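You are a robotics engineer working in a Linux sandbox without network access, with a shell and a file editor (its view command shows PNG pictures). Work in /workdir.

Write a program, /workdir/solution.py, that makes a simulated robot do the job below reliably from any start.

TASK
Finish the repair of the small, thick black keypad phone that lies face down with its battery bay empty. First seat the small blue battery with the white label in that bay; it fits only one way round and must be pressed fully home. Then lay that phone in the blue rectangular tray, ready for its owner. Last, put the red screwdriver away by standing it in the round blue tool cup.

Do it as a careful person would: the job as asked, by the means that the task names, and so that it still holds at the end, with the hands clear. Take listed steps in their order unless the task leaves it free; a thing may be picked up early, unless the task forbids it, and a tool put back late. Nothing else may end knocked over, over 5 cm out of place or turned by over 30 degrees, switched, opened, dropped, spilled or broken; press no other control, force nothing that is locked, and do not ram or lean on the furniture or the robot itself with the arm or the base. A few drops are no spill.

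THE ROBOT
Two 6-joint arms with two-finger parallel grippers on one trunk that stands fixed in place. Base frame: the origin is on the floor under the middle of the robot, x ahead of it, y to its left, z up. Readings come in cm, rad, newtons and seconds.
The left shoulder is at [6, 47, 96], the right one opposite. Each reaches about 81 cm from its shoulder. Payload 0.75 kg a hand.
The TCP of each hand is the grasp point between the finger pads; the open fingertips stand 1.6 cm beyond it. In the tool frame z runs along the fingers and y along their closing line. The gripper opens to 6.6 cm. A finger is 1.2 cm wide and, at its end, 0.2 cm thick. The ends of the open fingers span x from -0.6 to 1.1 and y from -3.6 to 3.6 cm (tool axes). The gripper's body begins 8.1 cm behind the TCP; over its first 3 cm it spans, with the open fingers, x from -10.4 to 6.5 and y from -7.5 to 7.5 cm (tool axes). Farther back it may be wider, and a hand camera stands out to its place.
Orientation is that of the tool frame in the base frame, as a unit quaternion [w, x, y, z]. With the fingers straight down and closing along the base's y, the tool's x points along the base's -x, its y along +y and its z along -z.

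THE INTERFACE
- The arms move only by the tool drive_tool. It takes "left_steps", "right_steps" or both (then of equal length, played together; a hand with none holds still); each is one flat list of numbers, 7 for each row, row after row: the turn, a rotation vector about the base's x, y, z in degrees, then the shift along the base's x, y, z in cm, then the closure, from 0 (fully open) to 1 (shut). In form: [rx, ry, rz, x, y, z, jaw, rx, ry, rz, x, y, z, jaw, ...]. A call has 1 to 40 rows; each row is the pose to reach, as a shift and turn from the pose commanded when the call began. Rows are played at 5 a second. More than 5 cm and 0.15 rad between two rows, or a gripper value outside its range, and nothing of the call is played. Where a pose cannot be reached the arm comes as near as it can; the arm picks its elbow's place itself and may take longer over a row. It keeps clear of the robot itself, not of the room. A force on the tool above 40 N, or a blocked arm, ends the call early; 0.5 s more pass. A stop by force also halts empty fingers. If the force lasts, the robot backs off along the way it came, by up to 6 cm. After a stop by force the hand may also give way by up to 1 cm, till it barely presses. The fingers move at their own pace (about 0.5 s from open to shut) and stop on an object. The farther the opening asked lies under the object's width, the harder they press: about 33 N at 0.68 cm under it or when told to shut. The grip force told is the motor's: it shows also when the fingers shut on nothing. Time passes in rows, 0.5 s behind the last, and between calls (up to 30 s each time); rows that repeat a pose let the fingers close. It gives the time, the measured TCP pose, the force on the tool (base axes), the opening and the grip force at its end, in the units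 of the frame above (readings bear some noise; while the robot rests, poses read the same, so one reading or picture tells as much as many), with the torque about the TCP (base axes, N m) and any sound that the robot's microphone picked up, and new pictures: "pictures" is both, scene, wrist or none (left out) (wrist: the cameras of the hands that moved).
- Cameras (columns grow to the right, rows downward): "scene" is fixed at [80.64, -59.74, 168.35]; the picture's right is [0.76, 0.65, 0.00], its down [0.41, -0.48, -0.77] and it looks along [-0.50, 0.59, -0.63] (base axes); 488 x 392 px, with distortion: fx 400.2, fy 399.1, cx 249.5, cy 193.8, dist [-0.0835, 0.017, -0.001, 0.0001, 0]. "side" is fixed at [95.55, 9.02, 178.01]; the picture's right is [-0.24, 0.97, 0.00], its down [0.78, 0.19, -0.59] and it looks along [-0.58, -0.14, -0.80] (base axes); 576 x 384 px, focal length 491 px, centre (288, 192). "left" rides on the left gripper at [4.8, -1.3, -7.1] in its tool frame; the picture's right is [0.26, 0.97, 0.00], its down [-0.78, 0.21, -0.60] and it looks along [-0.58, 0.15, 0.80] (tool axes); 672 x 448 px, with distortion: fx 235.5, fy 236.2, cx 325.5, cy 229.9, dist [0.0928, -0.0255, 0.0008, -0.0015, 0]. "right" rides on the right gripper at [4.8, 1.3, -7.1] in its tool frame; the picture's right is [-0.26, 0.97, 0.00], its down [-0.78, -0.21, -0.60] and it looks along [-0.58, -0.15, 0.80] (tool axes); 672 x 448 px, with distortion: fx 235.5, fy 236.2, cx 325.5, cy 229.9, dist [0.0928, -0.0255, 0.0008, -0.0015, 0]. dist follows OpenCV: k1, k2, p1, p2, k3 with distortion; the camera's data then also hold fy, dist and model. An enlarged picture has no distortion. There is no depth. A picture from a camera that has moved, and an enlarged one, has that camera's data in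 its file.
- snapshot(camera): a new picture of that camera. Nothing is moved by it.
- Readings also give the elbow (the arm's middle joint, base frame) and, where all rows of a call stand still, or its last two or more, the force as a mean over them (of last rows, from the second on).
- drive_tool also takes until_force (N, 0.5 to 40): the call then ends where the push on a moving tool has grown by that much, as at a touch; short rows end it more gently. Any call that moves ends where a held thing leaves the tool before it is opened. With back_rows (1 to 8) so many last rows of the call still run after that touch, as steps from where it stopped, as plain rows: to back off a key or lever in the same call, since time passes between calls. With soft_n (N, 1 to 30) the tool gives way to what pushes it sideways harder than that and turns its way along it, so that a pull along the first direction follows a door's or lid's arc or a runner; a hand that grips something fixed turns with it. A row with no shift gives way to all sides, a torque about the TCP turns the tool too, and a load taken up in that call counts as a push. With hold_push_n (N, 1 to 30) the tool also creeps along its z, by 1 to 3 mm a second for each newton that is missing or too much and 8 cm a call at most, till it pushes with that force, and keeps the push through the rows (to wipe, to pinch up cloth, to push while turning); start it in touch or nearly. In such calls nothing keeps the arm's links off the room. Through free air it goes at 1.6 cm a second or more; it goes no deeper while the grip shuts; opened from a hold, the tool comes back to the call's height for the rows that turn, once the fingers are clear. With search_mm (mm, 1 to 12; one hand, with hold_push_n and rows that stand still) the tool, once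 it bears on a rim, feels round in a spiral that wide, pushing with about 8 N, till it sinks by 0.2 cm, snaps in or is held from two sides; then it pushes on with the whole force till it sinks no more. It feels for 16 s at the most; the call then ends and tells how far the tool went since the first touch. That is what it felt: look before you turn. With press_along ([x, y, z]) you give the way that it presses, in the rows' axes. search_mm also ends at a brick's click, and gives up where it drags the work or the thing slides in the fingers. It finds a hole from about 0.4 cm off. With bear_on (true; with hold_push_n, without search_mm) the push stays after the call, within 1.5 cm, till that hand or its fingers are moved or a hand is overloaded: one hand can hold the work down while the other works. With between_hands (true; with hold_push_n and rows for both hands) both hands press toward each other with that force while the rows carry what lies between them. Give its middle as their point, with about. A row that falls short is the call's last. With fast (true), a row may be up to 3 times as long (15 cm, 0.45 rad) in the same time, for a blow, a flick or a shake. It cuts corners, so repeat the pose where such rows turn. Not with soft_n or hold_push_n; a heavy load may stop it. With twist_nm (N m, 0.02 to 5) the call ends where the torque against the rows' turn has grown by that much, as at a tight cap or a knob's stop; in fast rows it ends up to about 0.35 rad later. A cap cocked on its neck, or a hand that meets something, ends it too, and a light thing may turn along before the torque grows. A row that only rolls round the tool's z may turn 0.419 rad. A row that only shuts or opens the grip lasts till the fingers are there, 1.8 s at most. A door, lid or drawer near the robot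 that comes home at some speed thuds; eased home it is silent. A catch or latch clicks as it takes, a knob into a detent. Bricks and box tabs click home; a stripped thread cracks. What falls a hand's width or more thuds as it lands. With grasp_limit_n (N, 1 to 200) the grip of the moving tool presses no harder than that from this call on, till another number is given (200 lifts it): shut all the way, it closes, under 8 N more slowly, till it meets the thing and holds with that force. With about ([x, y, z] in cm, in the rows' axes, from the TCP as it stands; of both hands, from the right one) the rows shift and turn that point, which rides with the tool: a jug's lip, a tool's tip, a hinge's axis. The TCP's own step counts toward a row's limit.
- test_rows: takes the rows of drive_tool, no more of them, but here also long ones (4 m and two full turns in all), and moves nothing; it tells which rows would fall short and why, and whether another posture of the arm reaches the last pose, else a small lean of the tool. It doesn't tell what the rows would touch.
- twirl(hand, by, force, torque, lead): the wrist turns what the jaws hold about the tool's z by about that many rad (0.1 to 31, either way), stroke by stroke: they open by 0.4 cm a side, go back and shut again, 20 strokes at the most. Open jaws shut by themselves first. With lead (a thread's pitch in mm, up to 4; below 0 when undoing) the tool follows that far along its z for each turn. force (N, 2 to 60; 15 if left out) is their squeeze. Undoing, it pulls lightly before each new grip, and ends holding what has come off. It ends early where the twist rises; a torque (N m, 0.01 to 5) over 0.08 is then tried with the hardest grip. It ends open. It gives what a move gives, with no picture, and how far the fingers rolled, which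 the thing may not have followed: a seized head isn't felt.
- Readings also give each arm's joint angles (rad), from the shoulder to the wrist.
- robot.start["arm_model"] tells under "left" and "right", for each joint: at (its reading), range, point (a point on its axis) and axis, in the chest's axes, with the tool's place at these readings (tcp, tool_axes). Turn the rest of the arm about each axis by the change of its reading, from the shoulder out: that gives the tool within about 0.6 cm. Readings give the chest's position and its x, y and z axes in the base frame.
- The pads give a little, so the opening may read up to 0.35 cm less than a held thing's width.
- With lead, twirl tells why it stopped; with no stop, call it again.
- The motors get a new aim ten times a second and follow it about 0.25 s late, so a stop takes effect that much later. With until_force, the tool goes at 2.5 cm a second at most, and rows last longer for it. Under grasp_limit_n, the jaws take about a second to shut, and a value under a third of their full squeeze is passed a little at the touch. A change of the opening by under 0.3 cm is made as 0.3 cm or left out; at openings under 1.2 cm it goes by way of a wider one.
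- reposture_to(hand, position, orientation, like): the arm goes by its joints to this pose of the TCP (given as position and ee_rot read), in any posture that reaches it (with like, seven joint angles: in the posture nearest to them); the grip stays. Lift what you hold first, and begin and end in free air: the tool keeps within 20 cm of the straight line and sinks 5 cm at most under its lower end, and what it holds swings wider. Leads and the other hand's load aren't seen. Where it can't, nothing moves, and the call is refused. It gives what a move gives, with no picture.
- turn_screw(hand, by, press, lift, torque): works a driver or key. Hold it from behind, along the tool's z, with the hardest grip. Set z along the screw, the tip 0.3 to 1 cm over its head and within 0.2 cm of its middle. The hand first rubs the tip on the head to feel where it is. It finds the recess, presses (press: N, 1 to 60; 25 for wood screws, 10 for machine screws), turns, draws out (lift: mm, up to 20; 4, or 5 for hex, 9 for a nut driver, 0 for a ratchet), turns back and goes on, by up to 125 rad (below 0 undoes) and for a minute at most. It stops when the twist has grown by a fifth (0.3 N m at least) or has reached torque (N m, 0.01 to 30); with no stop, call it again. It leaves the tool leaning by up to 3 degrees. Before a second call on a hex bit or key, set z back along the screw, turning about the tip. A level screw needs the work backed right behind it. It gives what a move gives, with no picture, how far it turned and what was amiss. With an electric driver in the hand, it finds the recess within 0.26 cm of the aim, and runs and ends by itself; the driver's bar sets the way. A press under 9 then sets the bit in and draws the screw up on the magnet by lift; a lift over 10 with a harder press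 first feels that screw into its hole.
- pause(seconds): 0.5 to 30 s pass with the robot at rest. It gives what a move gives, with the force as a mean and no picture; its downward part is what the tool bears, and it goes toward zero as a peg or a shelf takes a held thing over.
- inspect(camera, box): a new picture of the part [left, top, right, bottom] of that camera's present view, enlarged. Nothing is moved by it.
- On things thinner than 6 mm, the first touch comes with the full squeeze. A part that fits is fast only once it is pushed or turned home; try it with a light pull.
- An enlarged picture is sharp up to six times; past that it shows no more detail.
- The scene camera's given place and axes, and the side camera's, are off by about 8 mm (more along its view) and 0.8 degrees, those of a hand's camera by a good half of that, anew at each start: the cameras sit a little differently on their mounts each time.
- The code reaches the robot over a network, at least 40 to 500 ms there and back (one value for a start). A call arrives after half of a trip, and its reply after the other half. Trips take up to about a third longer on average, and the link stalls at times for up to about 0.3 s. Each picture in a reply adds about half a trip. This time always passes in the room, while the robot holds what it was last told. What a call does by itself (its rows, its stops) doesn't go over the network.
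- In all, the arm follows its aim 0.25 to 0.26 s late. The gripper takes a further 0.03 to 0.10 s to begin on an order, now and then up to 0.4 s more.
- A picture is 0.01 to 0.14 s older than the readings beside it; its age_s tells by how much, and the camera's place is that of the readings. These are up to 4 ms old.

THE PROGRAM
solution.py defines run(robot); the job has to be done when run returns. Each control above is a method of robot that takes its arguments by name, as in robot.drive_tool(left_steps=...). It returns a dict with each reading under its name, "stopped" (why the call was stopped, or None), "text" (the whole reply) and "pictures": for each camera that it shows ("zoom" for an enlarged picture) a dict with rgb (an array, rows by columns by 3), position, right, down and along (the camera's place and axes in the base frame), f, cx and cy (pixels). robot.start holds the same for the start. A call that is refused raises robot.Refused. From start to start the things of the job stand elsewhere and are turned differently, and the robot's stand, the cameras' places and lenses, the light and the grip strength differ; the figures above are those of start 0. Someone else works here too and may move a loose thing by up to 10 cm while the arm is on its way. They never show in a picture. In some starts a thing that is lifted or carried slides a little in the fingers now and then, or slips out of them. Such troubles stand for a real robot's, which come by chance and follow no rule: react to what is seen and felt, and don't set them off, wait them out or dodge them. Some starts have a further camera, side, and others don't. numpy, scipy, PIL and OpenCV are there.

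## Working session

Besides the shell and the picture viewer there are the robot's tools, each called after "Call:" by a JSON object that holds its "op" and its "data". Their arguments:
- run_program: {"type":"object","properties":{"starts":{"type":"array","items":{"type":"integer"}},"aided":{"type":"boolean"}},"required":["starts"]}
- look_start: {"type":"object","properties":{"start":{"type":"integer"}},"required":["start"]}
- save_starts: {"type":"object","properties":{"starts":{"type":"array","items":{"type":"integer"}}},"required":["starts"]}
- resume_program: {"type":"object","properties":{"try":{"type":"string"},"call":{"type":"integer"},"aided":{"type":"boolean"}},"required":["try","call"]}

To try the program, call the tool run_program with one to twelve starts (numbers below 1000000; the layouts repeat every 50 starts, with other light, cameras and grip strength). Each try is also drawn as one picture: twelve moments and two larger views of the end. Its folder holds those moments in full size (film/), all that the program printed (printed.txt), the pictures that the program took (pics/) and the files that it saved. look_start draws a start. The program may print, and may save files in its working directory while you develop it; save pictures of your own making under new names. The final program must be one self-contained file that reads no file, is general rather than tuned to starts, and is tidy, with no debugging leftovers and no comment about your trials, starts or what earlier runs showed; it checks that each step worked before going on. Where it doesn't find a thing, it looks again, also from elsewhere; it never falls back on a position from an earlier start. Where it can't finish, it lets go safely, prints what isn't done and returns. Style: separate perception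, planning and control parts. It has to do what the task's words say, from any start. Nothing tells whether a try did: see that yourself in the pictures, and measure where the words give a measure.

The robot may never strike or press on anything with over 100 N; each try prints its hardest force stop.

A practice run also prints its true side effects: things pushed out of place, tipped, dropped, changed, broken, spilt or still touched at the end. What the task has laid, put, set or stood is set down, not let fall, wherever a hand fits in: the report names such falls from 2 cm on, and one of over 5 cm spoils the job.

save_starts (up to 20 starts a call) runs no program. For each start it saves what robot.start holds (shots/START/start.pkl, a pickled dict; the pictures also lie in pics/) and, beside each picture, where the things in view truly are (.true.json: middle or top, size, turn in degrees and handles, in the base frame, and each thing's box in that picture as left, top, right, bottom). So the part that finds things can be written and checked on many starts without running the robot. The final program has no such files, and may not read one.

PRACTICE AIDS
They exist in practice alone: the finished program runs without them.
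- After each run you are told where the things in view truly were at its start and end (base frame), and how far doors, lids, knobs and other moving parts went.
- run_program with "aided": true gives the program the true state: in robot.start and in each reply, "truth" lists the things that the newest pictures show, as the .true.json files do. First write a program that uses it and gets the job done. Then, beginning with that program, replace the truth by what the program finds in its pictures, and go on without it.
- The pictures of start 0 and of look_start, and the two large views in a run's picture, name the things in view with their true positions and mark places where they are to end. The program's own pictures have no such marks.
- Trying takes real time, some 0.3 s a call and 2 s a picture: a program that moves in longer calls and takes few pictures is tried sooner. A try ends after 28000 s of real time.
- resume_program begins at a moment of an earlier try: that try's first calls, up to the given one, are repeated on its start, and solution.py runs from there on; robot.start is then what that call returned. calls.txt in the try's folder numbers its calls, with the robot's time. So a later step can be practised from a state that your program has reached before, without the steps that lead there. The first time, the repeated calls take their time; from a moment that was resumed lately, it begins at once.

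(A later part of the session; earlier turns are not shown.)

```bash
cd /workdir; cat src/p4_control.py
```

```text
# ---------------------------------------------------------------- control: the arms

class Setback(Exception):
    """Something went wrong that a fresh attempt may put right."""


class Lost(Setback):
    """A thing was not found anywhere."""


class Arm:
    """One arm with its gripper and camera.

    The readings are off by a lean and an offset that change slowly with the posture. They are
    measured against things that lie flat, and `pose` and all targets are free of them.
    """
    play = np.array([2.5, 19, 5, 1, 2, 2]) * 1e-3
    sag = np.array([0, 26, 0, 0, 0, 0]) * 1e-3
    least_bend = 0.5

    def __init__(self, robot, side):
        self.robot, self.side = robot, side
        self.kinematics = Kinematics(robot.start, side)
        self.lean, self.offset, self.mount = np.eye(3), np.zeros(3), np.eye(4)
        self.hand, self.jaw, self.snap_heard, self.failed_holds = Hand(), 0.0, False, []
        self.note(robot.start)
        self.first_picture, self.first_reading = robot.start["pictures"][side], self.reading

    def note(self, reply):
        w, x, y, z = reply[self.side + "_ee_rot"]
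        self.reading = pose_of(Rotation.from_quat([x, y, z, w]).as_matrix(), reply[self.side + "_position"])
        self.hand.opening = float(reply[self.side + "_opening"])
        self.bears_on = reply[self.side + "_wrist_force"][2] > 15

    @property
    def pose(self):
        return pose_of(self.lean @ self.reading[:3, :3], self.reading[:3, 3] + self.offset)

    def as_read(self, pose):
        return pose_of(self.lean.T @ pose[:3, :3], pose[:3, 3] - self.offset)

    def strain(self, poses, slack=1.0):
        return self.kinematics.strain(poses, slack)

    def levelled(self, seen, yaw=None):
        """The turn about the tool that makes a pose level, and gives it this yaw if given; and the pose so turned."""
        rotation = rotation_by(unit(np.cross(seen[:3, 2], (0, 0, 1))) * tilt_of(seen))
        if yaw is not None:
            rotation = rotation_by((0, 0, yaw - yaw_of(rotation @ seen[:3, :3]))) @ rotation
        tool = self.pose[:3, 3]
        return rotation, pose_of(rotation @ seen[:3, :3], tool + rotation @ (seen[:3, 3] - tool))

    def drive(self, readings, **options):
        """Play a row for each of these poses, given as they would be read."""
        base, reply = self.reading, None
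        for first in range(0, len(readings), 40):
            chunk = readings[first:first + 40]
            rows = [[*np.degrees(rotation_vector(pose @ inverse(base))), *(pose - base)[:3, 3], self.jaw] for pose in chunk]
            reply = self.robot.drive_tool(**{self.side + "_steps": np.ravel(rows).tolist()}, **options)
            self.note(reply)
            self.snap_heard |= any(sound in reply["text"].partition("heard:")[2] for sound in ("snap", "click"))
            base = chunk[-1]
            if reply["stopped"]:
                break
        return reply

    def rows(self, corners, stride):
        """Poses that lead through the corners, each joint pushed through its play and let off at the end, less the arm's sag."""
        start = joints = self.kinematics.joints(self.reading)
        points = []
        for corner in corners:
            target = self.kinematics.joints(self.as_read(corner), self.least_bend)
            change = target - joints
            span = max(np.abs(change[:3]) @ (60, 60, 45) + np.abs(change[3:5]).sum() * 20, np.abs(change[5]) * 28)
            if span < 0.02:
                continue
            push = np.clip(change / 0.002, -1, 1) * self.play
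            points += [point + push for point in [joints, *between(joints, target, int(span / stride) + 1), target]]
            joints = target
        poses = [self.reading]
        for point in points + [joints]:
            pose = self.kinematics.forward(point - self.sag * (np.sin(point) - np.sin(start)))
            distance, angle = gap(poses[-1], pose)
            count = int(max(distance / 4.8, angle / 0.145)) + 1
            poses += [blend(poses[-1], pose, (step + 1) / count) for step in range(count)]
        return poses[1:]

    def move(self, *corners, stride=4.0):
        reply = self.drive(self.rows(corners, stride))
        if self.hand.load and self.hand.opening < 0.5 * HANDLING[self.hand.load].width:
            raise Setback(f"the {self.hand.load.name} slipped out of the fingers")
        if reply["stopped"]:
            raise Setback(f"the {self.side} arm was stopped: {reply['stopped']}")

    def slide(self, target, stride=1.5):
        """Move along a straight line."""
        count = int(gap(self.pose, target)[0] / 5) + 1
        self.move(*(blend(self.pose, target, (step + 1) / count) for step in range(count)), stride=stride)

    def settle(self, target, tolerance=0.1, goes=4):
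        """Move straight to a near target, and correct until the reading is within the tolerance or the hand bears on something."""
        for _ in range(goes):
            distance, angle = gap(self.pose, target)
            if distance + 4 * angle < tolerance or self.bears_on and target[2, 3] < self.pose[2, 3]:
                break
            self.slide(target)

    def touch_down(self, target, tolerance):
        """Lower the load to where it rests. It may touch early, and then every correction only adds to the push."""
        self.settle(target, tolerance, goes=2)

    def rise(self, height):
        """Move straight up. After a press that takes several goes, since the soft joints unwind first."""
        target = shift(z=height) @ self.pose
        for _ in range(6):
            self.slide(target)
            if target[2, 3] - self.pose[2, 3] < 0.3 + 0.2 * height:
                break

    def travel(self, target, things):
        corners = route(self.kinematics, self.pose, target, self.hand, things)
        if corners is None:
            raise Setback(f"the {self.side} hand has no clear way")
        self.move(*corners, stride=3.0 if self.hand.load else 4.0)

    def set_opening(self, opening):
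        self.jaw = float(np.clip(1 - opening / FULL_OPENING, 0, 1))
        self.drive([self.reading] * 2)

    def press(self, force, way=np.zeros(3)):
        """Press straight down for some seconds, then go along a level way while pressing on."""
        stroke = between(self.reading, shift(*way) @ self.reading, int(np.linalg.norm(way) / 0.4) + 1)
        self.drive([self.reading] * 14 + stroke, hold_push_n=force, press_along=[0, 0, -1])

    def eye(self):
        """The hand's camera in the tool frame, with the fingers and the load marked as hidden."""
        view = View(self.first_picture, self.mount @ inverse(self.first_reading))
        for hull in self.hand.hulls():
            view.hide(hull)
        return view

    def calibrate(self):
        """Find how the camera sits on its mount, from the open fingers before two backgrounds."""
        first = View(self.first_picture, inverse(self.first_reading))
        sighting = find_fingers([first, View(zoom(self.robot, self.side, first, FINGERS.corners, 1.0), inverse(self.reading))])
        self.mount = inverse(sighting.pose)
        return sighting.support > 0.5

    def view(self, points=None, margin=0.0):
        """A new picture with the fingers marked as hidden, enlarged around some points if these are given."""
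        if points is None:
            picture = self.robot.snapshot(camera=self.side)["pictures"][self.side]
        else:
            picture = zoom(self.robot, self.side, self.eye(), apply(inverse(self.pose), points), margin)
        view = View(picture, self.pose @ self.mount @ inverse(self.reading))
        for hull in finger_hulls(self.hand.opening):
            view.hide(apply(self.pose, hull))
        return view


def zoom(robot, camera, view, points, margin):
    """An enlarged picture of what a camera's view shows of some points and a margin around them."""
    pixels, pad = view.project(points), margin * view.scale(points)
    low = np.clip(pixels.min(0) - pad, 0, view.size - 60)
    high = np.clip(pixels.max(0) + pad, low + 60, view.size)
    return robot.inspect(camera=camera, box=[int(value) for value in (*low, *high)])["pictures"]["zoom"]


# ---------------------------------------------------------------- control: looking

class FixedCamera:
    """A camera in the room. It remembers where it saw things that no hand has touched since.

    Its offset is measured against the first sighting of such a thing by a hand's camera.
    """

    def __init__(self, robot, name, arms):
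        self.robot, self.name, self.arms = robot, name, arms
        self.eye = np.array(robot.start["pictures"][name]["position"])
        self.seen, self.offset = {}, None

    def view(self, points=None, margin=0.0):
        """A new picture with the hands marked as hidden, enlarged around some points if these are given."""
        if points is None:
            view = View(self.robot.snapshot(camera=self.name)["pictures"][self.name])
        else:
            view = View(zoom(self.robot, self.name, View(self.robot.start["pictures"][self.name]), points, margin))
        for arm in self.arms:
            for hull in arm.hand.hulls() + HAND_PARTS:
                view.hide(apply(arm.pose, hull), 0.6)
        return view

    def view_of(self, area):
        return self.view(box(area[:2], area[2:], (COUNTER_Z, COUNTER_Z + 4)))

    def grounded(self, shape, pose):
        """A sighting slid along its ray to the counter, since the ray is known better than the distance."""
        return slid_to(COUNTER_Z + shape.rest_height, pose, self.eye)

    def hanging_over(self, cup, held, pivot):
        """Where a held screwdriver is seen to be against a cup that is taken to stand at this pose, or None."""
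        view = self.view(np.vstack([apply(held, SCREWDRIVER.corners), apply(cup, CUP.corners)]), 4.0)
        sighting = recognise(CUP, view, cup, 2.0)
        if sighting:
            view.pose = shift(*(cup - self.grounded(CUP, sighting.pose))[:3, 3]) @ view.pose
            sighting = recognise_hanging(view, held, pivot)
        return sighting.pose if sighting else None

    def corrected(self, pose):
        return pose if self.offset is None else shift(*self.offset) @ pose


class Lookout:
    """Keeps the poses of the things that no hand holds, as the cameras show them."""
    area = (22, 72, -44, 48)
    tiles = ((24, 64, -38, 2), (24, 64, -16, 24), (24, 64, 6, 46))

    def __init__(self, robot, arms):
        self.cameras = [FixedCamera(robot, name, arms) for name in ("side", "scene") if name in robot.start["pictures"]]
        self.things = {}

    def put(self, shape, pose):
        """Note a thing's pose. What lies on the thing goes along."""
        if shape in self.things:
            pose = like(shape, pose, self.things[shape])
            for rider in riders_of(shape, self.things):
                self.things[rider] = pose @ inverse(self.things[shape]) @ self.things[rider]
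        self.things[shape] = pose

    def touch(self, shape):
        """Note that a thing may have been shifted or turned."""
        for camera in self.cameras:
            camera.seen.pop(shape, None)

    def take(self, shape):
        """Strike a thing off; gives its pose."""
        self.touch(shape)
        return self.things.pop(shape)

    def witness(self, shape, pose):
        """The fixed camera that saw a thing at about this pose, or None."""
        return next((camera for camera in self.cameras
                     if shape in camera.seen and not has_moved(shape, pose, camera.corrected(camera.seen[shape]), 4.5)), None)

    def rests(self, shape, pose):
        """Whether a thing seen at this pose lies on the bare counter."""
        if not shape.may_lean or self.witness(shape, pose) and lies_flat(shape, self.things[shape]) and tilt_of(pose) < 0.2:
            return True
        level = abs(pose[2, 3] - COUNTER_Z - shape.rest_height) < 2.3 and tilt_of(pose) < 0.13
        return level and not supports_of(shape, pose, self.things)

    def put_as_seen(self, shape, pose):
        self.put(shape, laid_flat(shape, pose) if self.rests(shape, pose) else pose)

    def look_of(self, shape):
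        return PHONE_BACK if shape is PHONE and riders_of(PHONE, self.things) else shape

    def is_masked(self, shape):
        """Whether a thing may not be recognised for what lies on it."""
        return self.look_of(shape) is PHONE_BACK and covers_plate(against_seat(self.things))

    def spot(self, shape, view, area, enlarged):
        """Search a view for a thing; gives the likely pose that an enlarged picture bears out best, or None."""
        def confirmed(candidates):
            for candidate in candidates:
                if candidate.support > 0.6 * shape.least_support:
                    close = enlarged(apply(candidate.pose, shape.corners), 2.5)
                    sighting = recognise(self.look_of(shape), close, candidate.pose, 2.0)
                    if sighting and in_plain_view(shape, close, sighting):
                        yield sighting

        for lift in (0.0, 1.4, 3.0) if shape.may_lean and shape in self.things else (0.0,):
            sighting = best_of(confirmed(search(self.look_of(shape), view, area, lift)[:2]))
            if sighting:
                return sighting.pose
        return None

    def locate(self, camera, shape, view, area):
        """Search a fixed camera's view for a thing; gives its pose, or None."""
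        pose = self.spot(shape, view, area, camera.view)
        if pose is None or supports_of(shape, camera.corrected(pose), self.things):
            return pose
        return camera.grounded(shape, pose)

    def note(self, camera, shape, pose):
        """Note a fixed camera's sighting."""
        self.touch(shape)
        self.put_as_seen(shape, camera.corrected(pose))
        camera.seen[shape] = pose

    def find(self, shapes):
        """Search the fixed cameras' pictures: where the things last were, whole, and in parts. Gives those not found."""
        missing = list(shapes)
        last = [around(self.things[shape], 14) for shape in shapes if shape in self.things]
        for area, camera in itertools.product((*last, self.area, *self.tiles), self.cameras):
            view = missing and (camera.view() if area is self.area else camera.view_of(area))
            for shape in list(missing):
                pose = self.locate(camera, shape, view, area)
                if pose is not None:
                    self.note(camera, shape, pose)
                    missing.remove(shape)
        return missing

    def watch(self, shape):
        """Look for a thing with the fixed cameras around where it was; gives the camera that sees it, and its pose there."""
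        area = around(self.things[shape], 13)
        for camera in sorted(self.cameras, key=lambda camera: shape not in camera.seen):
            pose = self.locate(camera, shape, camera.view_of(area), area)
            if pose is not None:
                return camera, pose
        return None, None

    def was_moved(self, shape):
        """Whether a fixed camera shows a thing at another place than before; that place is noted."""
        camera, pose = self.watch(shape)
        moved = camera and (has_moved(shape, pose, camera.seen[shape], 1.5) if shape in camera.seen
                            else has_moved(shape, camera.corrected(pose), self.things[shape], 4.5))
        if moved:
            self.note(camera, shape, pose)
        return bool(moved)

    def sighting(self, arm, shape, doubt):
        """A hand camera's sighting of a thing, or None. The hand's lean makes the doubt grow with the distance."""
        guess = self.things[shape]
        doubt *= max(np.linalg.norm((arm.pose @ arm.eye().pose - guess)[:3, 3]) / 13, 1)
        return recognise(self.look_of(shape), self.covered(arm.view(apply(guess, shape.corners), doubt + 0.4), arm, shape), guess, doubt)

    def look(self, arm, shape, doubt):
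        """Sight a thing with a hand's camera where it is expected; tells whether it was seen."""
        sighting = self.sighting(arm, shape, doubt)
        if sighting:
            self.accept(arm, shape, sighting.pose)
        return sighting is not None

    def glance(self, arm, shape, doubt):
        """Sight a thing on the side, if enough of it shows, and learn nothing else from it."""
        sighting = self.sighting(arm, shape, doubt)
        if sighting and sighting.seen > 0.45:
            self.put_as_seen(shape, sighting.pose)

    def look_around(self, arm, shape, area):
        """Search all of a hand camera's picture for a thing; tells whether it was seen."""
        def view(*part):
            return self.covered(arm.view(*part), arm, None)

        pose = self.spot(shape, view(), area, view)
        if pose is not None:
            self.accept(arm, shape, pose)
        return pose is not None

    def covered(self, view, arm, shape):
        """The view with what the hand's load covers marked as hidden, and what lies on the thing."""
        if arm.hand.load:
            view.hide(apply(arm.pose @ arm.hand.grip, arm.hand.load.corners))
        for rider in riders_of(shape, self.things):
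            view.hide(apply(self.things[rider], rider.corners))
        return view

    def measure_grip(self, arm):
        """Measure how the load lies in the hand; tells whether it was seen."""
        load, expected = arm.hand.load, arm.pose @ arm.hand.grip
        sighting = recognise_held(load, arm.view(apply(expected, load.corners), 1.5), expected, arm.hand.pivot())
        if sighting:
            arm.hand.grip = inverse(arm.pose) @ sighting.pose
        return sighting is not None

    def measure_over_cup(self, arm):
        """Measure with the fixed cameras how the held screwdriver hangs over the cup; tells how many saw both.

        Its turn is taken as a swing in the grip and a lean of the arm, its level shift as an error in the cup's place.
        """
        cup, held, pivot = self.things[CUP], arm.pose @ arm.hand.grip, arm.hand.pivot()
        sightings = [(camera.eye, camera.hanging_over(cup, held, pivot)) for camera in self.cameras]
        sightings = [(eye, seen) for eye, seen in sightings if seen is not None]
        (x, y, z), swing, roll = triangulate(held, pivot, sightings)
        arm.hand.grip = nudged(arm.hand.grip, np.array([0, 0, 0, swing, 0, 0]), pivot)
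        arm.lean, arm.offset = rotation_by(roll * held[:3, 2]) @ arm.lean, arm.offset + (0, 0, z)
        self.put(CUP, shift(-x, -y) @ cup)
        return len(sightings)

    def accept(self, arm, shape, seen):
        """Note a hand camera's sighting, and learn from it the errors of the arm and of the fixed camera."""
        camera = self.witness(shape, seen)
        if self.rests(shape, seen):
            rotation, level = arm.levelled(seen, yaw_of(like(shape, camera.seen[shape], seen)) if camera else None)
            seen = laid_flat(shape, level)
            arm.lean, arm.offset = rotation @ arm.lean, arm.offset + (seen - level)[:3, 3]
        self.put(shape, seen)
        if camera and camera.offset is None:
            camera.offset = (seen - camera.seen[shape])[:3, 3] * (1, 1, 0)
            for other in without(camera.seen, shape):
                self.things[other] = camera.corrected(self.things[other])
```

```bash
cd /workdir; cat src/p3_planning.py
```

```text
# ---------------------------------------------------------------- planning: arm and hand

class Kinematics:
    """An arm as waist, shoulder, elbow and a spherical wrist (roll, pitch, roll)."""
    easy = np.array([(-1.9, -0.5, 0.9, -1.6, 0.5, -2.45), (1.9, 1.5, 2.1, 1.6, 1.7, 2.45)])
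    margin = np.array([(0.5, 0.5, 0.26, 1.0, 0.3, 0.4), (0.5, 0.3, 0.3, 1.0, 0.3, 0.4)])

    def __init__(self, start, side):
        model = start["arm_model"][side]
        points = np.array(model["point"])
        self.shoulder = points[1] + start["chest position"]
        self.upper = np.linalg.norm(points[3] - points[1])
        self.fore = np.linalg.norm(points[5] - points[3])
        self.hand = np.linalg.norm(model["tcp"] - points[5])

    def forward(self, joints):
        waist, lean, bend, twist, pitch, roll = joints
        elbow = shift(*self.shoulder) @ turn("z", waist) @ turn("y", lean) @ shift(z=self.upper)
        wrist = elbow @ turn("y", bend) @ shift(z=self.fore)
        return wrist @ turn("z", twist) @ turn("y", pitch) @ turn("z", roll) @ shift(z=self.hand)

    def joints(self, poses, least_bend=0.0):
        """The joints for a pose or an array of poses; where they are too far, the arm points at them."""
        wrist = poses[..., :3, 3] - self.hand * poses[..., :3, 2] - self.shoulder
        x, y, z = np.moveaxis(wrist, -1, 0)
        cosine = (x * x + y * y + z * z - self.upper ** 2 - self.fore ** 2) / (2 * self.upper * self.fore)
        bend = np.arccos(np.clip(cosine, -1, np.cos(least_bend)))
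        waist = np.arctan2(y, x)
        lean = np.arctan2(np.hypot(x, y), z) - np.arctan2(self.fore * np.sin(bend), self.upper + self.fore * np.cos(bend))
        slope = lean + bend
        across = np.stack([-np.sin(waist), np.cos(waist), 0 * waist], -1)
        along = np.stack([np.cos(waist) * np.sin(slope), np.sin(waist) * np.sin(slope), np.cos(slope)], -1)
        rest = np.stack([np.cross(across, along), across, along], -2) @ poses[..., :3, :3]
        return np.stack([waist, lean, bend, np.arctan2(rest[..., 1, 2], rest[..., 0, 2]),
                         np.arccos(np.clip(rest[..., 2, 2], -1, 1)), np.arctan2(rest[..., 2, 1], -rest[..., 2, 0])], -1)

    def strain(self, poses, slack=1.0):
        """0 for easy poses, about 1 near a limit, infinite beyond `slack` times the margin."""
        joints = self.joints(poses)
        excess = np.maximum(np.maximum((self.easy[0] - joints) / self.margin[0], (joints - self.easy[1]) / self.margin[1]), 0)
        return np.where(excess.max(-1) > slack, np.inf, np.sum(excess ** 2, -1))


FULL_OPENING = 6.6
FINGERTIP = np.array([0.43, 0.0, 1.6])
FINGER_SECTIONS = np.array([(1.6, -0.15, 1.0, 0.2), (-3.3, -1.5, 2.2, 2.1), (-5.0, -2.85, 2.85, 2.5), (-7.0, -2.1, 2.1, 2.6)])
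HAND_PARTS = [box(np.linspace(-2.1, 2.1, 3), np.linspace(-7.6, 7.6, 9), (-7.2, -10)),
              box(np.linspace(2, 6.5, 3), np.linspace(-2.6, 2.6, 3), (-6.8, -9.4)),
              box(np.linspace(-11, -4, 4), np.linspace(-2.8, 2.8, 3), (-9.4, -14)),
              box((-4, 4), (-3.5, 3.5), (-13, -17, -21, -24))]
HAND_BODY = np.vstack(HAND_PARTS)


def finger_points(opening, side, depths):
    """The corners of a finger's cross-sections at these values of the tool's z."""
    z, *columns = FINGER_SECTIONS[::-1].T
    sections = zip(depths, *(np.interp(depths, z, column) for column in columns))
    return np.vstack([box((low, high), side * (opening / 2 + np.array([0, thickness])), [depth])
                      for depth, low, high, thickness in sections])


def finger_hulls(opening):
    return [finger_points(opening, side, depths) for side in (-1, 1) for depths in ((1.6, -3.3), (-3.3, -5.0), (-5.0, -7.0))]


def outline_points(shape):
    """Points on the faces of a shape's bounding box, in its own frame."""
    low, high = shape.corners.min(0), shape.corners.max(0)
    return box(*(np.linspace(a, b, int((b - a) / 1.1) + 2) for a, b in zip(low, high)))


@dataclass
class Hand:
    """What a hand carries through the room: its opening, a held shape and that shape's pose in the tool frame."""
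    opening: float = FULL_OPENING
    load: Shape = None
    grip: np.ndarray = None

    def tips(self):
        """Points of the fingers and the load."""
        points = [finger_points(self.opening, side, np.linspace(1.6, -7, 15)) for side in (-1, 1)]
        return np.vstack(points + ([apply(self.grip, outline_points(self.load))] if self.load else []))

    def hold(self):
        """The tool's pose in the frame of the load, which parallel fingers bring to their middle."""
        hold = inverse(self.grip)
        return shift(x=-hold[0, 3]) @ hold

    def pivot(self):
        """The point of the load's long axis that lies between the fingertips."""
        return apply(inverse(self.grip), FINGERTIP) * (0, 1, 0)

    def hulls(self):
        return finger_hulls(self.opening) + ([apply(self.grip, self.load.corners)] if self.load else [])


# ---------------------------------------------------------------- planning: clearance and routes

class Ground:
    """The part of the counter that is known to be there and free: where the things lay at first, and in front of that.

    A thing may stand out over the front edge, but its middle is well behind it.
    """

    def __init__(self, things):
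        self.front = min(COUNTER_FRONT, *(pose[0, 3] - 3.5 for pose in things.values()))
        points = np.vstack([apply(pose, shape.corners)[:, :2] for shape, pose in things.items() if shape is not CUP])
        points[:, 0] = np.maximum(points[:, 0], self.front)
        self.low, self.high = np.array([self.front, points[:, 1].min()]), points.max(0)
        self.sides = ConvexHull([*points, self.low, (self.front, self.high[1])]).equations

    def outside(self, points):
        """How far points are outside of it; below 0 within."""
        return (points[..., :2] @ self.sides[:, :2].T + self.sides[:, 2]).max(-1)


def distance_to(shape, points, hollow):
    """How far points, given in a shape's frame, are from it; 0 within."""
    extent = np.abs(shape.corners).max(0)
    dx, dy = np.moveaxis(np.abs(points[..., :2]) - extent[:2] + shape.rounding, -1, 0)
    outside = np.hypot(np.maximum(dx, 0), np.maximum(dy, 0)) + np.minimum(np.maximum(dx, dy), 0) - shape.rounding
    inside = -outside - (shape.wall if hollow else np.inf)
    return np.hypot(np.maximum(np.maximum(outside, inside), 0), np.maximum(points[..., 2] - extent[2], 0))


def carried(poses, points):
    """Points of the tool frame as they lie for each of several tool poses."""
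    return points @ np.swapaxes(poses[..., :3, :3], -1, -2) + poses[..., None, :3, 3]


def clearance(poses, hand, things, hollow=True):
    """For each tool pose the room around the hand. Its body needs more room, and stays over low clutter."""
    tips, body = carried(poses, hand.tips()), carried(poses, HAND_BODY)
    room = body[..., 2].min(-1) - COUNTER_Z - 2.0
    for shape, pose in things.items():
        local = inverse(pose)
        room = np.minimum(room, distance_to(shape, apply(local, tips), hollow).min(-1))
        room = np.minimum(room, distance_to(shape, apply(local, body), False).min(-1) - 0.7)
    return room


def height_of(poses, hand):
    return carried(poses, hand.tips())[..., 2].min(-1) - COUNTER_Z


def between(a, b, count):
    return [a + (b - a) * share for share in np.linspace(0, 1, count + 1)[1:]]


def route(kinematics, start, goal, hand, things):
    """The corners of the lowest clear way between two tool poses, or None. Between them the joints move evenly."""
    def poses_at(points):
        return np.array([kinematics.forward(point) for point in points])

    def room(poses):
        return np.minimum(clearance(poses, hand, things), height_of(poses, hand))

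    distance, angle = gap(start, goal)
    length = distance + 10 * angle
    joints = np.linspace(kinematics.joints(start), kinematics.joints(goal), 2 + int(angle / 0.5) * bool(hand.load))
    stations = poses_at(joints)
    heights, radii = height_of(stations, hand), np.linalg.norm(stations[:, :2, 3] - kinematics.shoulder[:2], axis=1)
    needed = min(0.6 + 0.06 * length, 2.0)
    allowed = np.minimum(room(stations[[0, -1]]), needed) - 0.15
    limits = (allowed[0], max(allowed.min(), 0.05) if length < 7 else needed - 0.15, max(allowed[1], 0.05))
    for height in (-np.inf if length < 7 else 2.5, 3.5, 5, 7, 9, 11, 14, 18, 23):
        raised = joints - np.outer(np.maximum(height - heights, 0) / radii, (0, 1, 0, 0, 0, 0))
        across = [point for a, b in zip(raised, raised[1:]) for point in between(a, b, int(length / (len(raised) - 1)) + 4)]
        legs = (between(joints[0], raised[0], 6), across, between(raised[-1], joints[-1], 6))
        if all(room(poses_at(leg)).min() >= limit for leg, limit in zip(legs, limits)):
            return [*poses_at(raised), goal]
    return None


def dipped(tool):
    """A tool pose pitched down, if need be, so far that its camera sees what stands ahead on the counter."""
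    pitch = max(np.arcsin(tool[2, 2]) + 0.33, 0)
    return pose_of(rotation_by(pitch * unit(np.cross((0, 0, 1), tool[:3, 2]))) @ tool[:3, :3], tool[:3, 3])


def viewpoint(arm, shown, work, things, ground, doubt, lowest):
    """A tool pose near `work`, turned like it and at least `lowest` higher, that shows some shapes at their poses well.

    The greater the doubt about their place, the more a full view counts against the way to go.
    A load is kept low and over the counter, an upright one so far from the edge that it could topple.
    """
    eye, span = arm.eye(), 1.0 + 0.5 * min(doubt, 2.0) + max(np.ptp(shape.corners[:, 2]) for shape in shown) / 8
    offsets = box(np.arange(-8, 9) * span, np.arange(-8, 9) * span, lowest + np.array([0, 0.8, 2, 3.5, 5.5, 8]) * span)
    poses = np.tile(work, (len(offsets), 1, 1))
    poses[:, :3, 3] += offsets

    def shares(shape, pose, error):
        edges = shape.edges(apply(inverse(pose) @ shift(z=lowest) @ work, eye.eye))
        points = apply(pose, edges[:, :3] + error) - offsets[:, None]
        return share_seen(edges, eye.shows(eye.project(apply(inverse(work), points)), 8))

    share = np.mean([np.min([shares(shape, pose, error) for shape, pose in shown.items()], 0)
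                     for error in ((doubt, 0, 0), (-doubt, 0, 0), (0, doubt, 0), (0, -doubt, 0))], 0)
    costs = np.linalg.norm(offsets * (1, 1, 2.0 if arm.hand.load else 0.6), axis=1) + 0.3 * arm.strain(poses, 1.4)
    costs += 200 * np.maximum(min(0.27 + 0.2 * doubt, 0.8) - share, 0) - (10 + 20 * doubt) * np.sqrt(np.minimum(share, 0.9))
    if arm.hand.load:
        load = apply(work @ arm.hand.grip, arm.hand.load.corners)
        middle = load.mean(0)
        costs += 2 * np.maximum(COUNTER_FRONT + 1.3 * np.ptp(load[:, 2]) - middle[0] - offsets[:, 0], 0)
        costs[ground.outside(middle + offsets) > max(ground.outside(middle), -3.0)] = np.inf
    for index in np.argsort(costs)[:600]:
        high_enough = np.hypot(*offsets[index, :2]) < 4 or height_of(poses[index], arm.hand) > 2.2
        if np.isfinite(costs[index]) and high_enough and clearance(poses[index], arm.hand, things, False) > 0.3 + 0.6 * doubt:
            return poses[index]
    return None


# ---------------------------------------------------------------- planning: holds, goals and detours

@dataclass
class Handling:
    """How a thing is gripped: its width, the opening to come with, where along it, and how low the fingertips go.

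    The first of the places and depths are the best; with the fingertips over `shallowest` a thing is not carried off.
    The tilt costs are for raising and for lowering the camera's side, which lets a long load fill the picture.
    The last cost is for a blind hold.
    """
    width: float
    opening: float
    places: tuple
    depths: tuple
    shallowest: float
    tilt_costs: tuple
    blind_cost: float = 0.0


PHONE_HANDLING = Handling(5.2, FULL_OPENING, (-0.2, -1.5, -3.0, -4.2), (0.3, 0.5, 0.7), 0.95, (1.5, 11.0))
HANDLING = {BATTERY: Handling(3.9, 5.2, (0.0, -1.3, 1.3, -2.4, 2.4), (0.1, 0.19, 0.28), 0.7, (5.0, 5.0)),
            PHONE: PHONE_HANDLING, LOADED_PHONE: PHONE_HANDLING,
            SCREWDRIVER: Handling(0.9, 2.4, (-3.8, -4.4, -2.8, -1.3, 0.0, 1.4, 2.7), (-0.45, -0.3), 0.3, (0.5, 0.5), 1.5)}


def hold_at(y, depth, yaw, tilt):
    """A tool pose in a thing's frame, with the fingertips' lower corner at a depth. The camera's side goes down by `tilt`."""
    return shift(0, y, depth + 0.55 * abs(np.sin(tilt))) @ turn("z", yaw) @ turn("y", np.pi - tilt) @ shift(*-FINGERTIP)


def is_blind(holds):
    """Whether a hold has the thing's +y end behind the fingers, as the hand's camera sees it."""
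    return holds[..., 1, 0] < 0


def holds_of(shape, places=None, depths=None, rolls=(0.0, 0.2, -0.2)):
    """The ways to grip a thing across, at so many of its places and depths, and what each costs."""
    handling, holds, costs = HANDLING[shape], [], []
    for y, depth, roll, yaw, tilt in itertools.product(handling.places[:places], handling.depths[:depths], rolls,
                                                       (np.pi / 2, -np.pi / 2), np.radians(np.arange(-30, 40, 6))):
        middle = shift(z=depth + 0.6 * abs(roll))
        holds.append(middle @ turn("y", roll) @ hold_at(y, 0, yaw, tilt))
        costs.append(0.5 * abs(y - handling.places[0]) + handling.tilt_costs[int(tilt > 0)] * tilt ** 2
                     + 10 * abs(roll) + 8 * (depth - handling.depths[0]) + handling.blind_cost * is_blind(holds[-1]))
    return np.array(holds), np.array(costs)


@dataclass
class Destination:
    """Where a thing may go: poses in the frame of a base (None: the room), their costs, and the way down to them."""
    base: Shape
    poses: np.ndarray
    costs: np.ndarray
    rise: float

    def goals(self, things):
        return things[self.base] @ self.poses if self.base else self.poses


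def standing_in_cup():
    """On its tip and leaning a little toward a near part of the rim, so that the tip does not skid when it is let go."""
    choices = list(itertools.product(np.radians(np.arange(0, 360, 12)), np.radians((-14, -8, 8, 14, 20)), (0.1, 0.8)))
    upright = turn("z", np.pi / 2) @ turn("x", -np.pi / 2) @ shift(y=-SCREWDRIVER.tip)
    poses = [turn("z", heading) @ shift(2.0 * np.sign(lean) - 8 * np.tan(lean), 0, CUP.floor + drop) @ turn("y", lean) @ upright
             for heading, lean, drop in choices]
    return Destination(CUP, np.array(poses), np.array([8 * abs(lean) + drop - 0.7 for _, lean, drop in choices]), 9.2)


def on_counter(pose):
    return Destination(None, pose[None], np.zeros(1), 2.5)


IN_BAY = Destination(PHONE, PHONE.seat[None], np.zeros(1), 2.5)
IN_TRAY = Destination(TRAY, np.array([shift(z=TRAY.floor) @ turn("z", yaw) for yaw in (0, np.pi)]), np.zeros(2), 4.3)
IN_CUP = standing_in_cup()
DESTINATIONS = {BATTERY: IN_BAY, PHONE: IN_TRAY, LOADED_PHONE: IN_TRAY, SCREWDRIVER: IN_CUP}


@dataclass
class Transfer:
    """A thing's way in one grip: the tool's pose in its frame, and its last pose in the frame of the destination's base."""
    arm: object
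    hold: np.ndarray
    goal: np.ndarray
    cost: float


def reach_costs(arm, poses, holds, rise, slack=1.0):
    """The cost of being at a thing and over it, for each of its poses (rows) and each hold (columns)."""
    tools = poses[:, None] @ holds
    return arm.strain(tools, slack) + 0.5 * arm.strain(shift(z=rise) @ tools, max(slack, 1.3))


def crowding(tools, hand, things, least, up=np.array([0, 0, 1])):
    """The cost of little room for tool poses and the way down to them."""
    room = np.min([clearance(shift(*rise * up) @ tools, hand, things) for rise in (0, 1.5, 4)], 0)
    return np.where(room < least, np.inf, 0.8 / np.maximum(room, 0.1))


def without(things, *shapes):
    return {shape: pose for shape, pose in things.items() if shape not in shapes}


def lies_flat(shape, pose):
    return abs(pose[2, 3] - COUNTER_Z - shape.rest_height) < 1e-3 and tilt_of(pose) < 1e-3


def near(points, things, distance):
    """The things that are, seen from above, at most so far from some of these points."""
    return [shape for shape, pose in things.items()
            if distance_to(shape, apply(inverse(pose), points * (1, 1, 0)), False).min() <= distance]


def supports_of(shape, pose, things):
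    """The things that a thing at this pose lies on, lies in or leans against."""
    if lies_flat(shape, pose) or not shape.may_lean:
        return []
    points = apply(pose, outline_points(shape) * (0.7 if tilt_of(pose) < 0.13 else 1.1))
    return near(points, without(things, shape, BATTERY, SCREWDRIVER), 0.0)


def riders_of(shape, things):
    return [other for other, pose in things.items() if shape in supports_of(other, pose, things)]


def neighbours_of(shape, things):
    return near(apply(things[shape], outline_points(shape)), without(things, shape), 2.5)


def is_stuck(shape, things):
    """Whether a thing has to be dragged free before a grip: there is no room for one, or a thin thing leans."""
    pose = things[shape]
    leans = tilt_of(pose) > 0.13 and apply(pose, shape.corners)[:, 2].min() < COUNTER_Z + 0.45
    return shape is BATTERY and leans or not len(grips_of(shape, things)[0])


def grips_of(shape, things):
    """The holds for picking a thing up where it lies, and their costs. One that doesn't lie flat takes any that fits."""
    pose, hand = things[shape], Hand(HANDLING[shape].opening)
    if not lies_flat(shape, pose):
        (holds, costs), least = holds_of(shape), 0.04
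    elif shape is SCREWDRIVER:
        (holds, costs), least = holds_of(shape, depths=1), 0.15
    else:
        (holds, costs), least = holds_of(shape, 3, 1, [0.0]), 0.3
    costs = costs + crowding(pose @ holds, hand, without(things, shape), least, pose[:3, 2])
    usable = np.isfinite(costs) & (height_of(pose @ holds, hand) > -0.15)
    return holds[usable], costs[usable]


def wariness(arm, shape, holds):
    """The cost of holds for being like one with which an arm has more than once failed to lift a thing."""
    failures = sum(np.linalg.norm((holds - hold) * (4, 4, 4, 1), axis=(1, 2)) < 1 for thing, hold in arm.failed_holds if thing is shape)
    return 2.0 * np.maximum(failures - 1, 0)


def plan_transfer(arms, shape, destination, things, former=None):
    """The cheapest way to bring a thing to a destination in one grip, or None.

    A held thing keeps its grip, and holds like that of a former plan are preferred. What goes into the cup has to be in sight.
    """
    handling, plans = HANDLING[shape], []
    holder = [arm for arm in arms if arm.hand.load is shape]
    holds, grip_costs = (holder[0].hand.hold()[None], np.zeros(1)) if holder else grips_of(shape, things)
    if destination is IN_CUP:
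        grip_costs = np.where(is_blind(holds), np.inf, grip_costs)
    if former:
        grip_costs = grip_costs + [2 * gap(hold, former.hold)[1] for hold in holds]
    for arm in holder or arms:
        if holder:
            first, costs = arm.pose[None], grip_costs
        else:
            first = things[shape] @ holds
            costs = grip_costs + wariness(arm, shape, holds) + reach_costs(arm, things[shape][None], holds, 3.0, 1.2 if former else 1.0)[0]
        goals = destination.goals(things)
        costs = costs + destination.costs[:, None] + reach_costs(arm, goals, holds, destination.rise, 1.35 if holder else 1.2 if former else 1.0)
        costs = costs + 0.05 * np.abs(arm.kinematics.joints(goals[:, None] @ holds) - arm.kinematics.joints(first)).sum(-1)
        order = np.argsort(costs, axis=None)[:600]
        rows, columns = np.unravel_index(order[np.isfinite(costs.flat[order])], costs.shape)
        if len(rows):
            others = without(things, shape, PHONE if destination is IN_BAY else None)
            tools = goals[rows] @ holds[columns]
            totals = costs[rows, columns] + crowding(tools, Hand(handling.width + 0.5), others, 0.05 if holder else 0.2)
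            best = np.argmin(totals)
            plans.append(Transfer(arm, holds[columns[best]], destination.poses[rows[best]], totals[best]))
    return min((plan for plan in plans if np.isfinite(plan.cost)), key=lambda plan: plan.cost, default=None)


def costs_to(arms, shape, things, goals):
    """The rough cost of bringing a thing from where it lies to each of many poses."""
    holds, grip_costs = grips_of(shape, things)
    best = np.inf
    for arm in arms:
        costs = grip_costs + reach_costs(arm, things[shape][None], holds, 3.0)[0]
        few = np.argsort(costs)[:50]
        best = np.minimum(best, (costs[few] + reach_costs(arm, goals, holds[few], 2.5)).min(1, initial=np.inf))
    return best


def costs_from(arms, shape, things, starts):
    """The rough cost of bringing a thing from each of many poses to its destination."""
    destination, (holds, costs) = DESTINATIONS[shape], holds_of(shape, 1, 1, [0.0])
    return np.min([costs + reach_costs(arm, starts, holds, 3.0) + reach_costs(arm, destination.goals(things), holds, destination.rise).min(0)
                   for arm in arms], axis=(0, 2))


def free_spots(shape, things, ground):
    """Flat poses on the ground with room around them and wholly behind the counter's edge, and what each costs."""
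    spots = np.array([flat_pose(x, y, yaw) @ shift(z=shape.rest_height) for x, y, yaw in itertools.product(
        *(np.arange(low, high, 2.0) for low, high in zip(ground.low + (1.5, 0.6), ground.high)), np.radians(np.arange(0, 360, 15)))])
    spots = spots[(ground.outside(spots[:, :3, 3]) < -2.0) & (ground.outside(carried(spots, box([0], (-6, 6), [0]))).max(-1) < 1.0)]
    outline = outline_points(shape)
    outlines = carried(spots, outline[outline[:, 2] == outline[:, 2].min()])
    room, to_edge = np.full(len(spots), 10.0), outlines[..., 0].min(-1) - ground.front
    for other, pose in without(things, shape).items():
        room = np.minimum(room, distance_to(other, apply(inverse(pose), outlines), False).min(-1))
    free = (room > 2.0) & (to_edge > 0.3)
    return spots[free], 0.3 * (np.maximum(4.0 - room, 0) + np.maximum(4.0 - to_edge, 0))[free]


def nearest_spot(arm, things, ground):
    """A free spot near a hand where it can lay its load down, or None."""
    spots, costs = free_spots(arm.hand.load, things, ground)
    tools = spots @ inverse(arm.hand.grip)
    costs = costs + reach_costs(arm, spots, inverse(arm.hand.grip)[None], 2.5, 1.2)[:, 0]
    costs = costs + 0.3 * np.abs(arm.kinematics.joints(tools) - arm.kinematics.joints(arm.pose)) @ (8, 8, 4, 2, 2, 1)
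    order = np.argsort(costs)[:300]
    costs = costs[order] + crowding(tools[order], Hand(), without(things, arm.hand.load), 0.5)
    return spots[order[np.argmin(costs)]] if np.isfinite(costs).any() else None


def plan_touch(arms, pose, yaws, things):
    """An arm and a tool pose, as upright as may be, with the fingertips at a level pose's origin; or None."""
    choices = list(itertools.product(yaws, np.radians(np.arange(-24, 31, 6))))
    holds = np.array([hold_at(0, 0, yaw, tilt) for yaw, tilt in choices])
    tools, plans = pose @ holds, []
    for arm in arms:
        costs = [5 * tilt ** 2 + 0.5 * abs(np.cos(yaw)) + 0.03 * gap(tool, arm.pose)[0] + 0.3 * gap(tool, arm.pose)[1]
                 for (yaw, tilt), tool in zip(choices, tools)]
        costs = costs + reach_costs(arm, pose[None], holds, 3.0, 1.3)[0] + crowding(tools, Hand(1.0), things, 0.3)
        plans.append((costs.min(), arm, tools[np.argmin(costs)]))
    cost, arm, tool = min(plans, key=lambda plan: plan[0])
    return (arm, tool) if np.isfinite(cost) else None


def dragging_spot(shape, pose):
    """Where to put a fingertip on a thing to drag it: on its top, toward its low side if it leans."""
    corners = apply(pose, shape.corners[shape.corners[:, 2] == shape.corners[:, 2].max()])
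    weights = 1 + np.tanh(corners[:, 2].mean() - corners[:, 2]) / 3
    return shift(*np.average(corners, 0, weights)) @ turn("z", yaw_of(pose))


def plan_drag(arm, tool, shape, things, ground):
    """A short, level shift that gives a thing the most room without running it into another."""
    headings, lengths = np.radians(np.arange(0, 360, 15)), np.arange(0, 10.1, 0.5)
    shifts = lengths[:, None] * np.stack([np.cos(headings), np.sin(headings), 0 * headings], -1)[:, None]
    outline = apply(things[shape], outline_points(shape))
    foot = outline[outline[:, 2] < outline[:, 2].min() + 0.3]
    points, room = outline * (1, 1, 0) + shifts[:, :, None], 10.0
    for other, pose in without(things, shape).items():
        inside = other is TRAY and distance_to(other, apply(inverse(pose), foot), False).max() == 0
        room = np.minimum(room, distance_to(other, apply(inverse(pose), points), inside))
    overlap, lack = np.maximum(0.4 - room, 0).mean(-1), np.maximum(3.0 - room, 0)
    tools = np.tile(tool, (*shifts.shape[:2], 1, 1))
    tools[..., :3, 3] += shifts
    costs = lengths + 3 * lack.max(-1) + 8 * lack.mean(-1) + np.minimum(arm.strain(tools, 1.4), 30)
    costs += 3 * np.maximum(ground.outside(things[shape][:3, 3] + shifts) + 3, 0)
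    costs += 50 * (np.logical_or.accumulate(overlap > overlap[:, :1] + 0.005, axis=1) | (lengths < 1.5))
    return shifts[np.unravel_index(np.argmin(costs), costs.shape)]


def onward_cost(arms, shape, things):
    """What the transfers cost that are still to come and that depend on where a thing lies."""
    if shape is PHONE:
        seating, laying = plan_transfer(arms, BATTERY, IN_BAY, things), plan_transfer(arms, PHONE, IN_TRAY, things)
        return (seating.cost if seating else np.inf) + (laying.cost if laying else 8.0)
    plan = plan_transfer(arms, shape, DESTINATIONS[shape], things)
    return plan.cost if plan else np.inf


def plan_detour(arms, shape, things, ground):
    """The best free spot to bring a thing to first, and what the whole then costs."""
    spots, costs = free_spots(shape, things, ground)
    if not len(spots):
        return None, np.inf
    costs = costs + 0.03 * np.linalg.norm((spots - things[shape])[:, :2, 3], axis=1)
    onward = costs_from(arms, shape, things, spots)
    if shape is PHONE:
        onward = np.minimum(onward, 8.0) + costs_to(arms, BATTERY, things, spots @ PHONE.seat)
    rough = costs + costs_to(arms, shape, things, spots) + onward
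    best = (None, np.inf)
    for rank, index in enumerate(np.argsort(rough)[:120]):
        if not np.isfinite(rough[index]) or rank >= 15 and best[0] is not None:
            break
        first = plan_transfer(arms, shape, on_counter(spots[index]), things)
        total = first.cost + costs[index] + onward_cost(arms, shape, {**things, shape: spots[index]}) if first else np.inf
        if total < best[1]:
            best = (spots[index], total)
    return best
```

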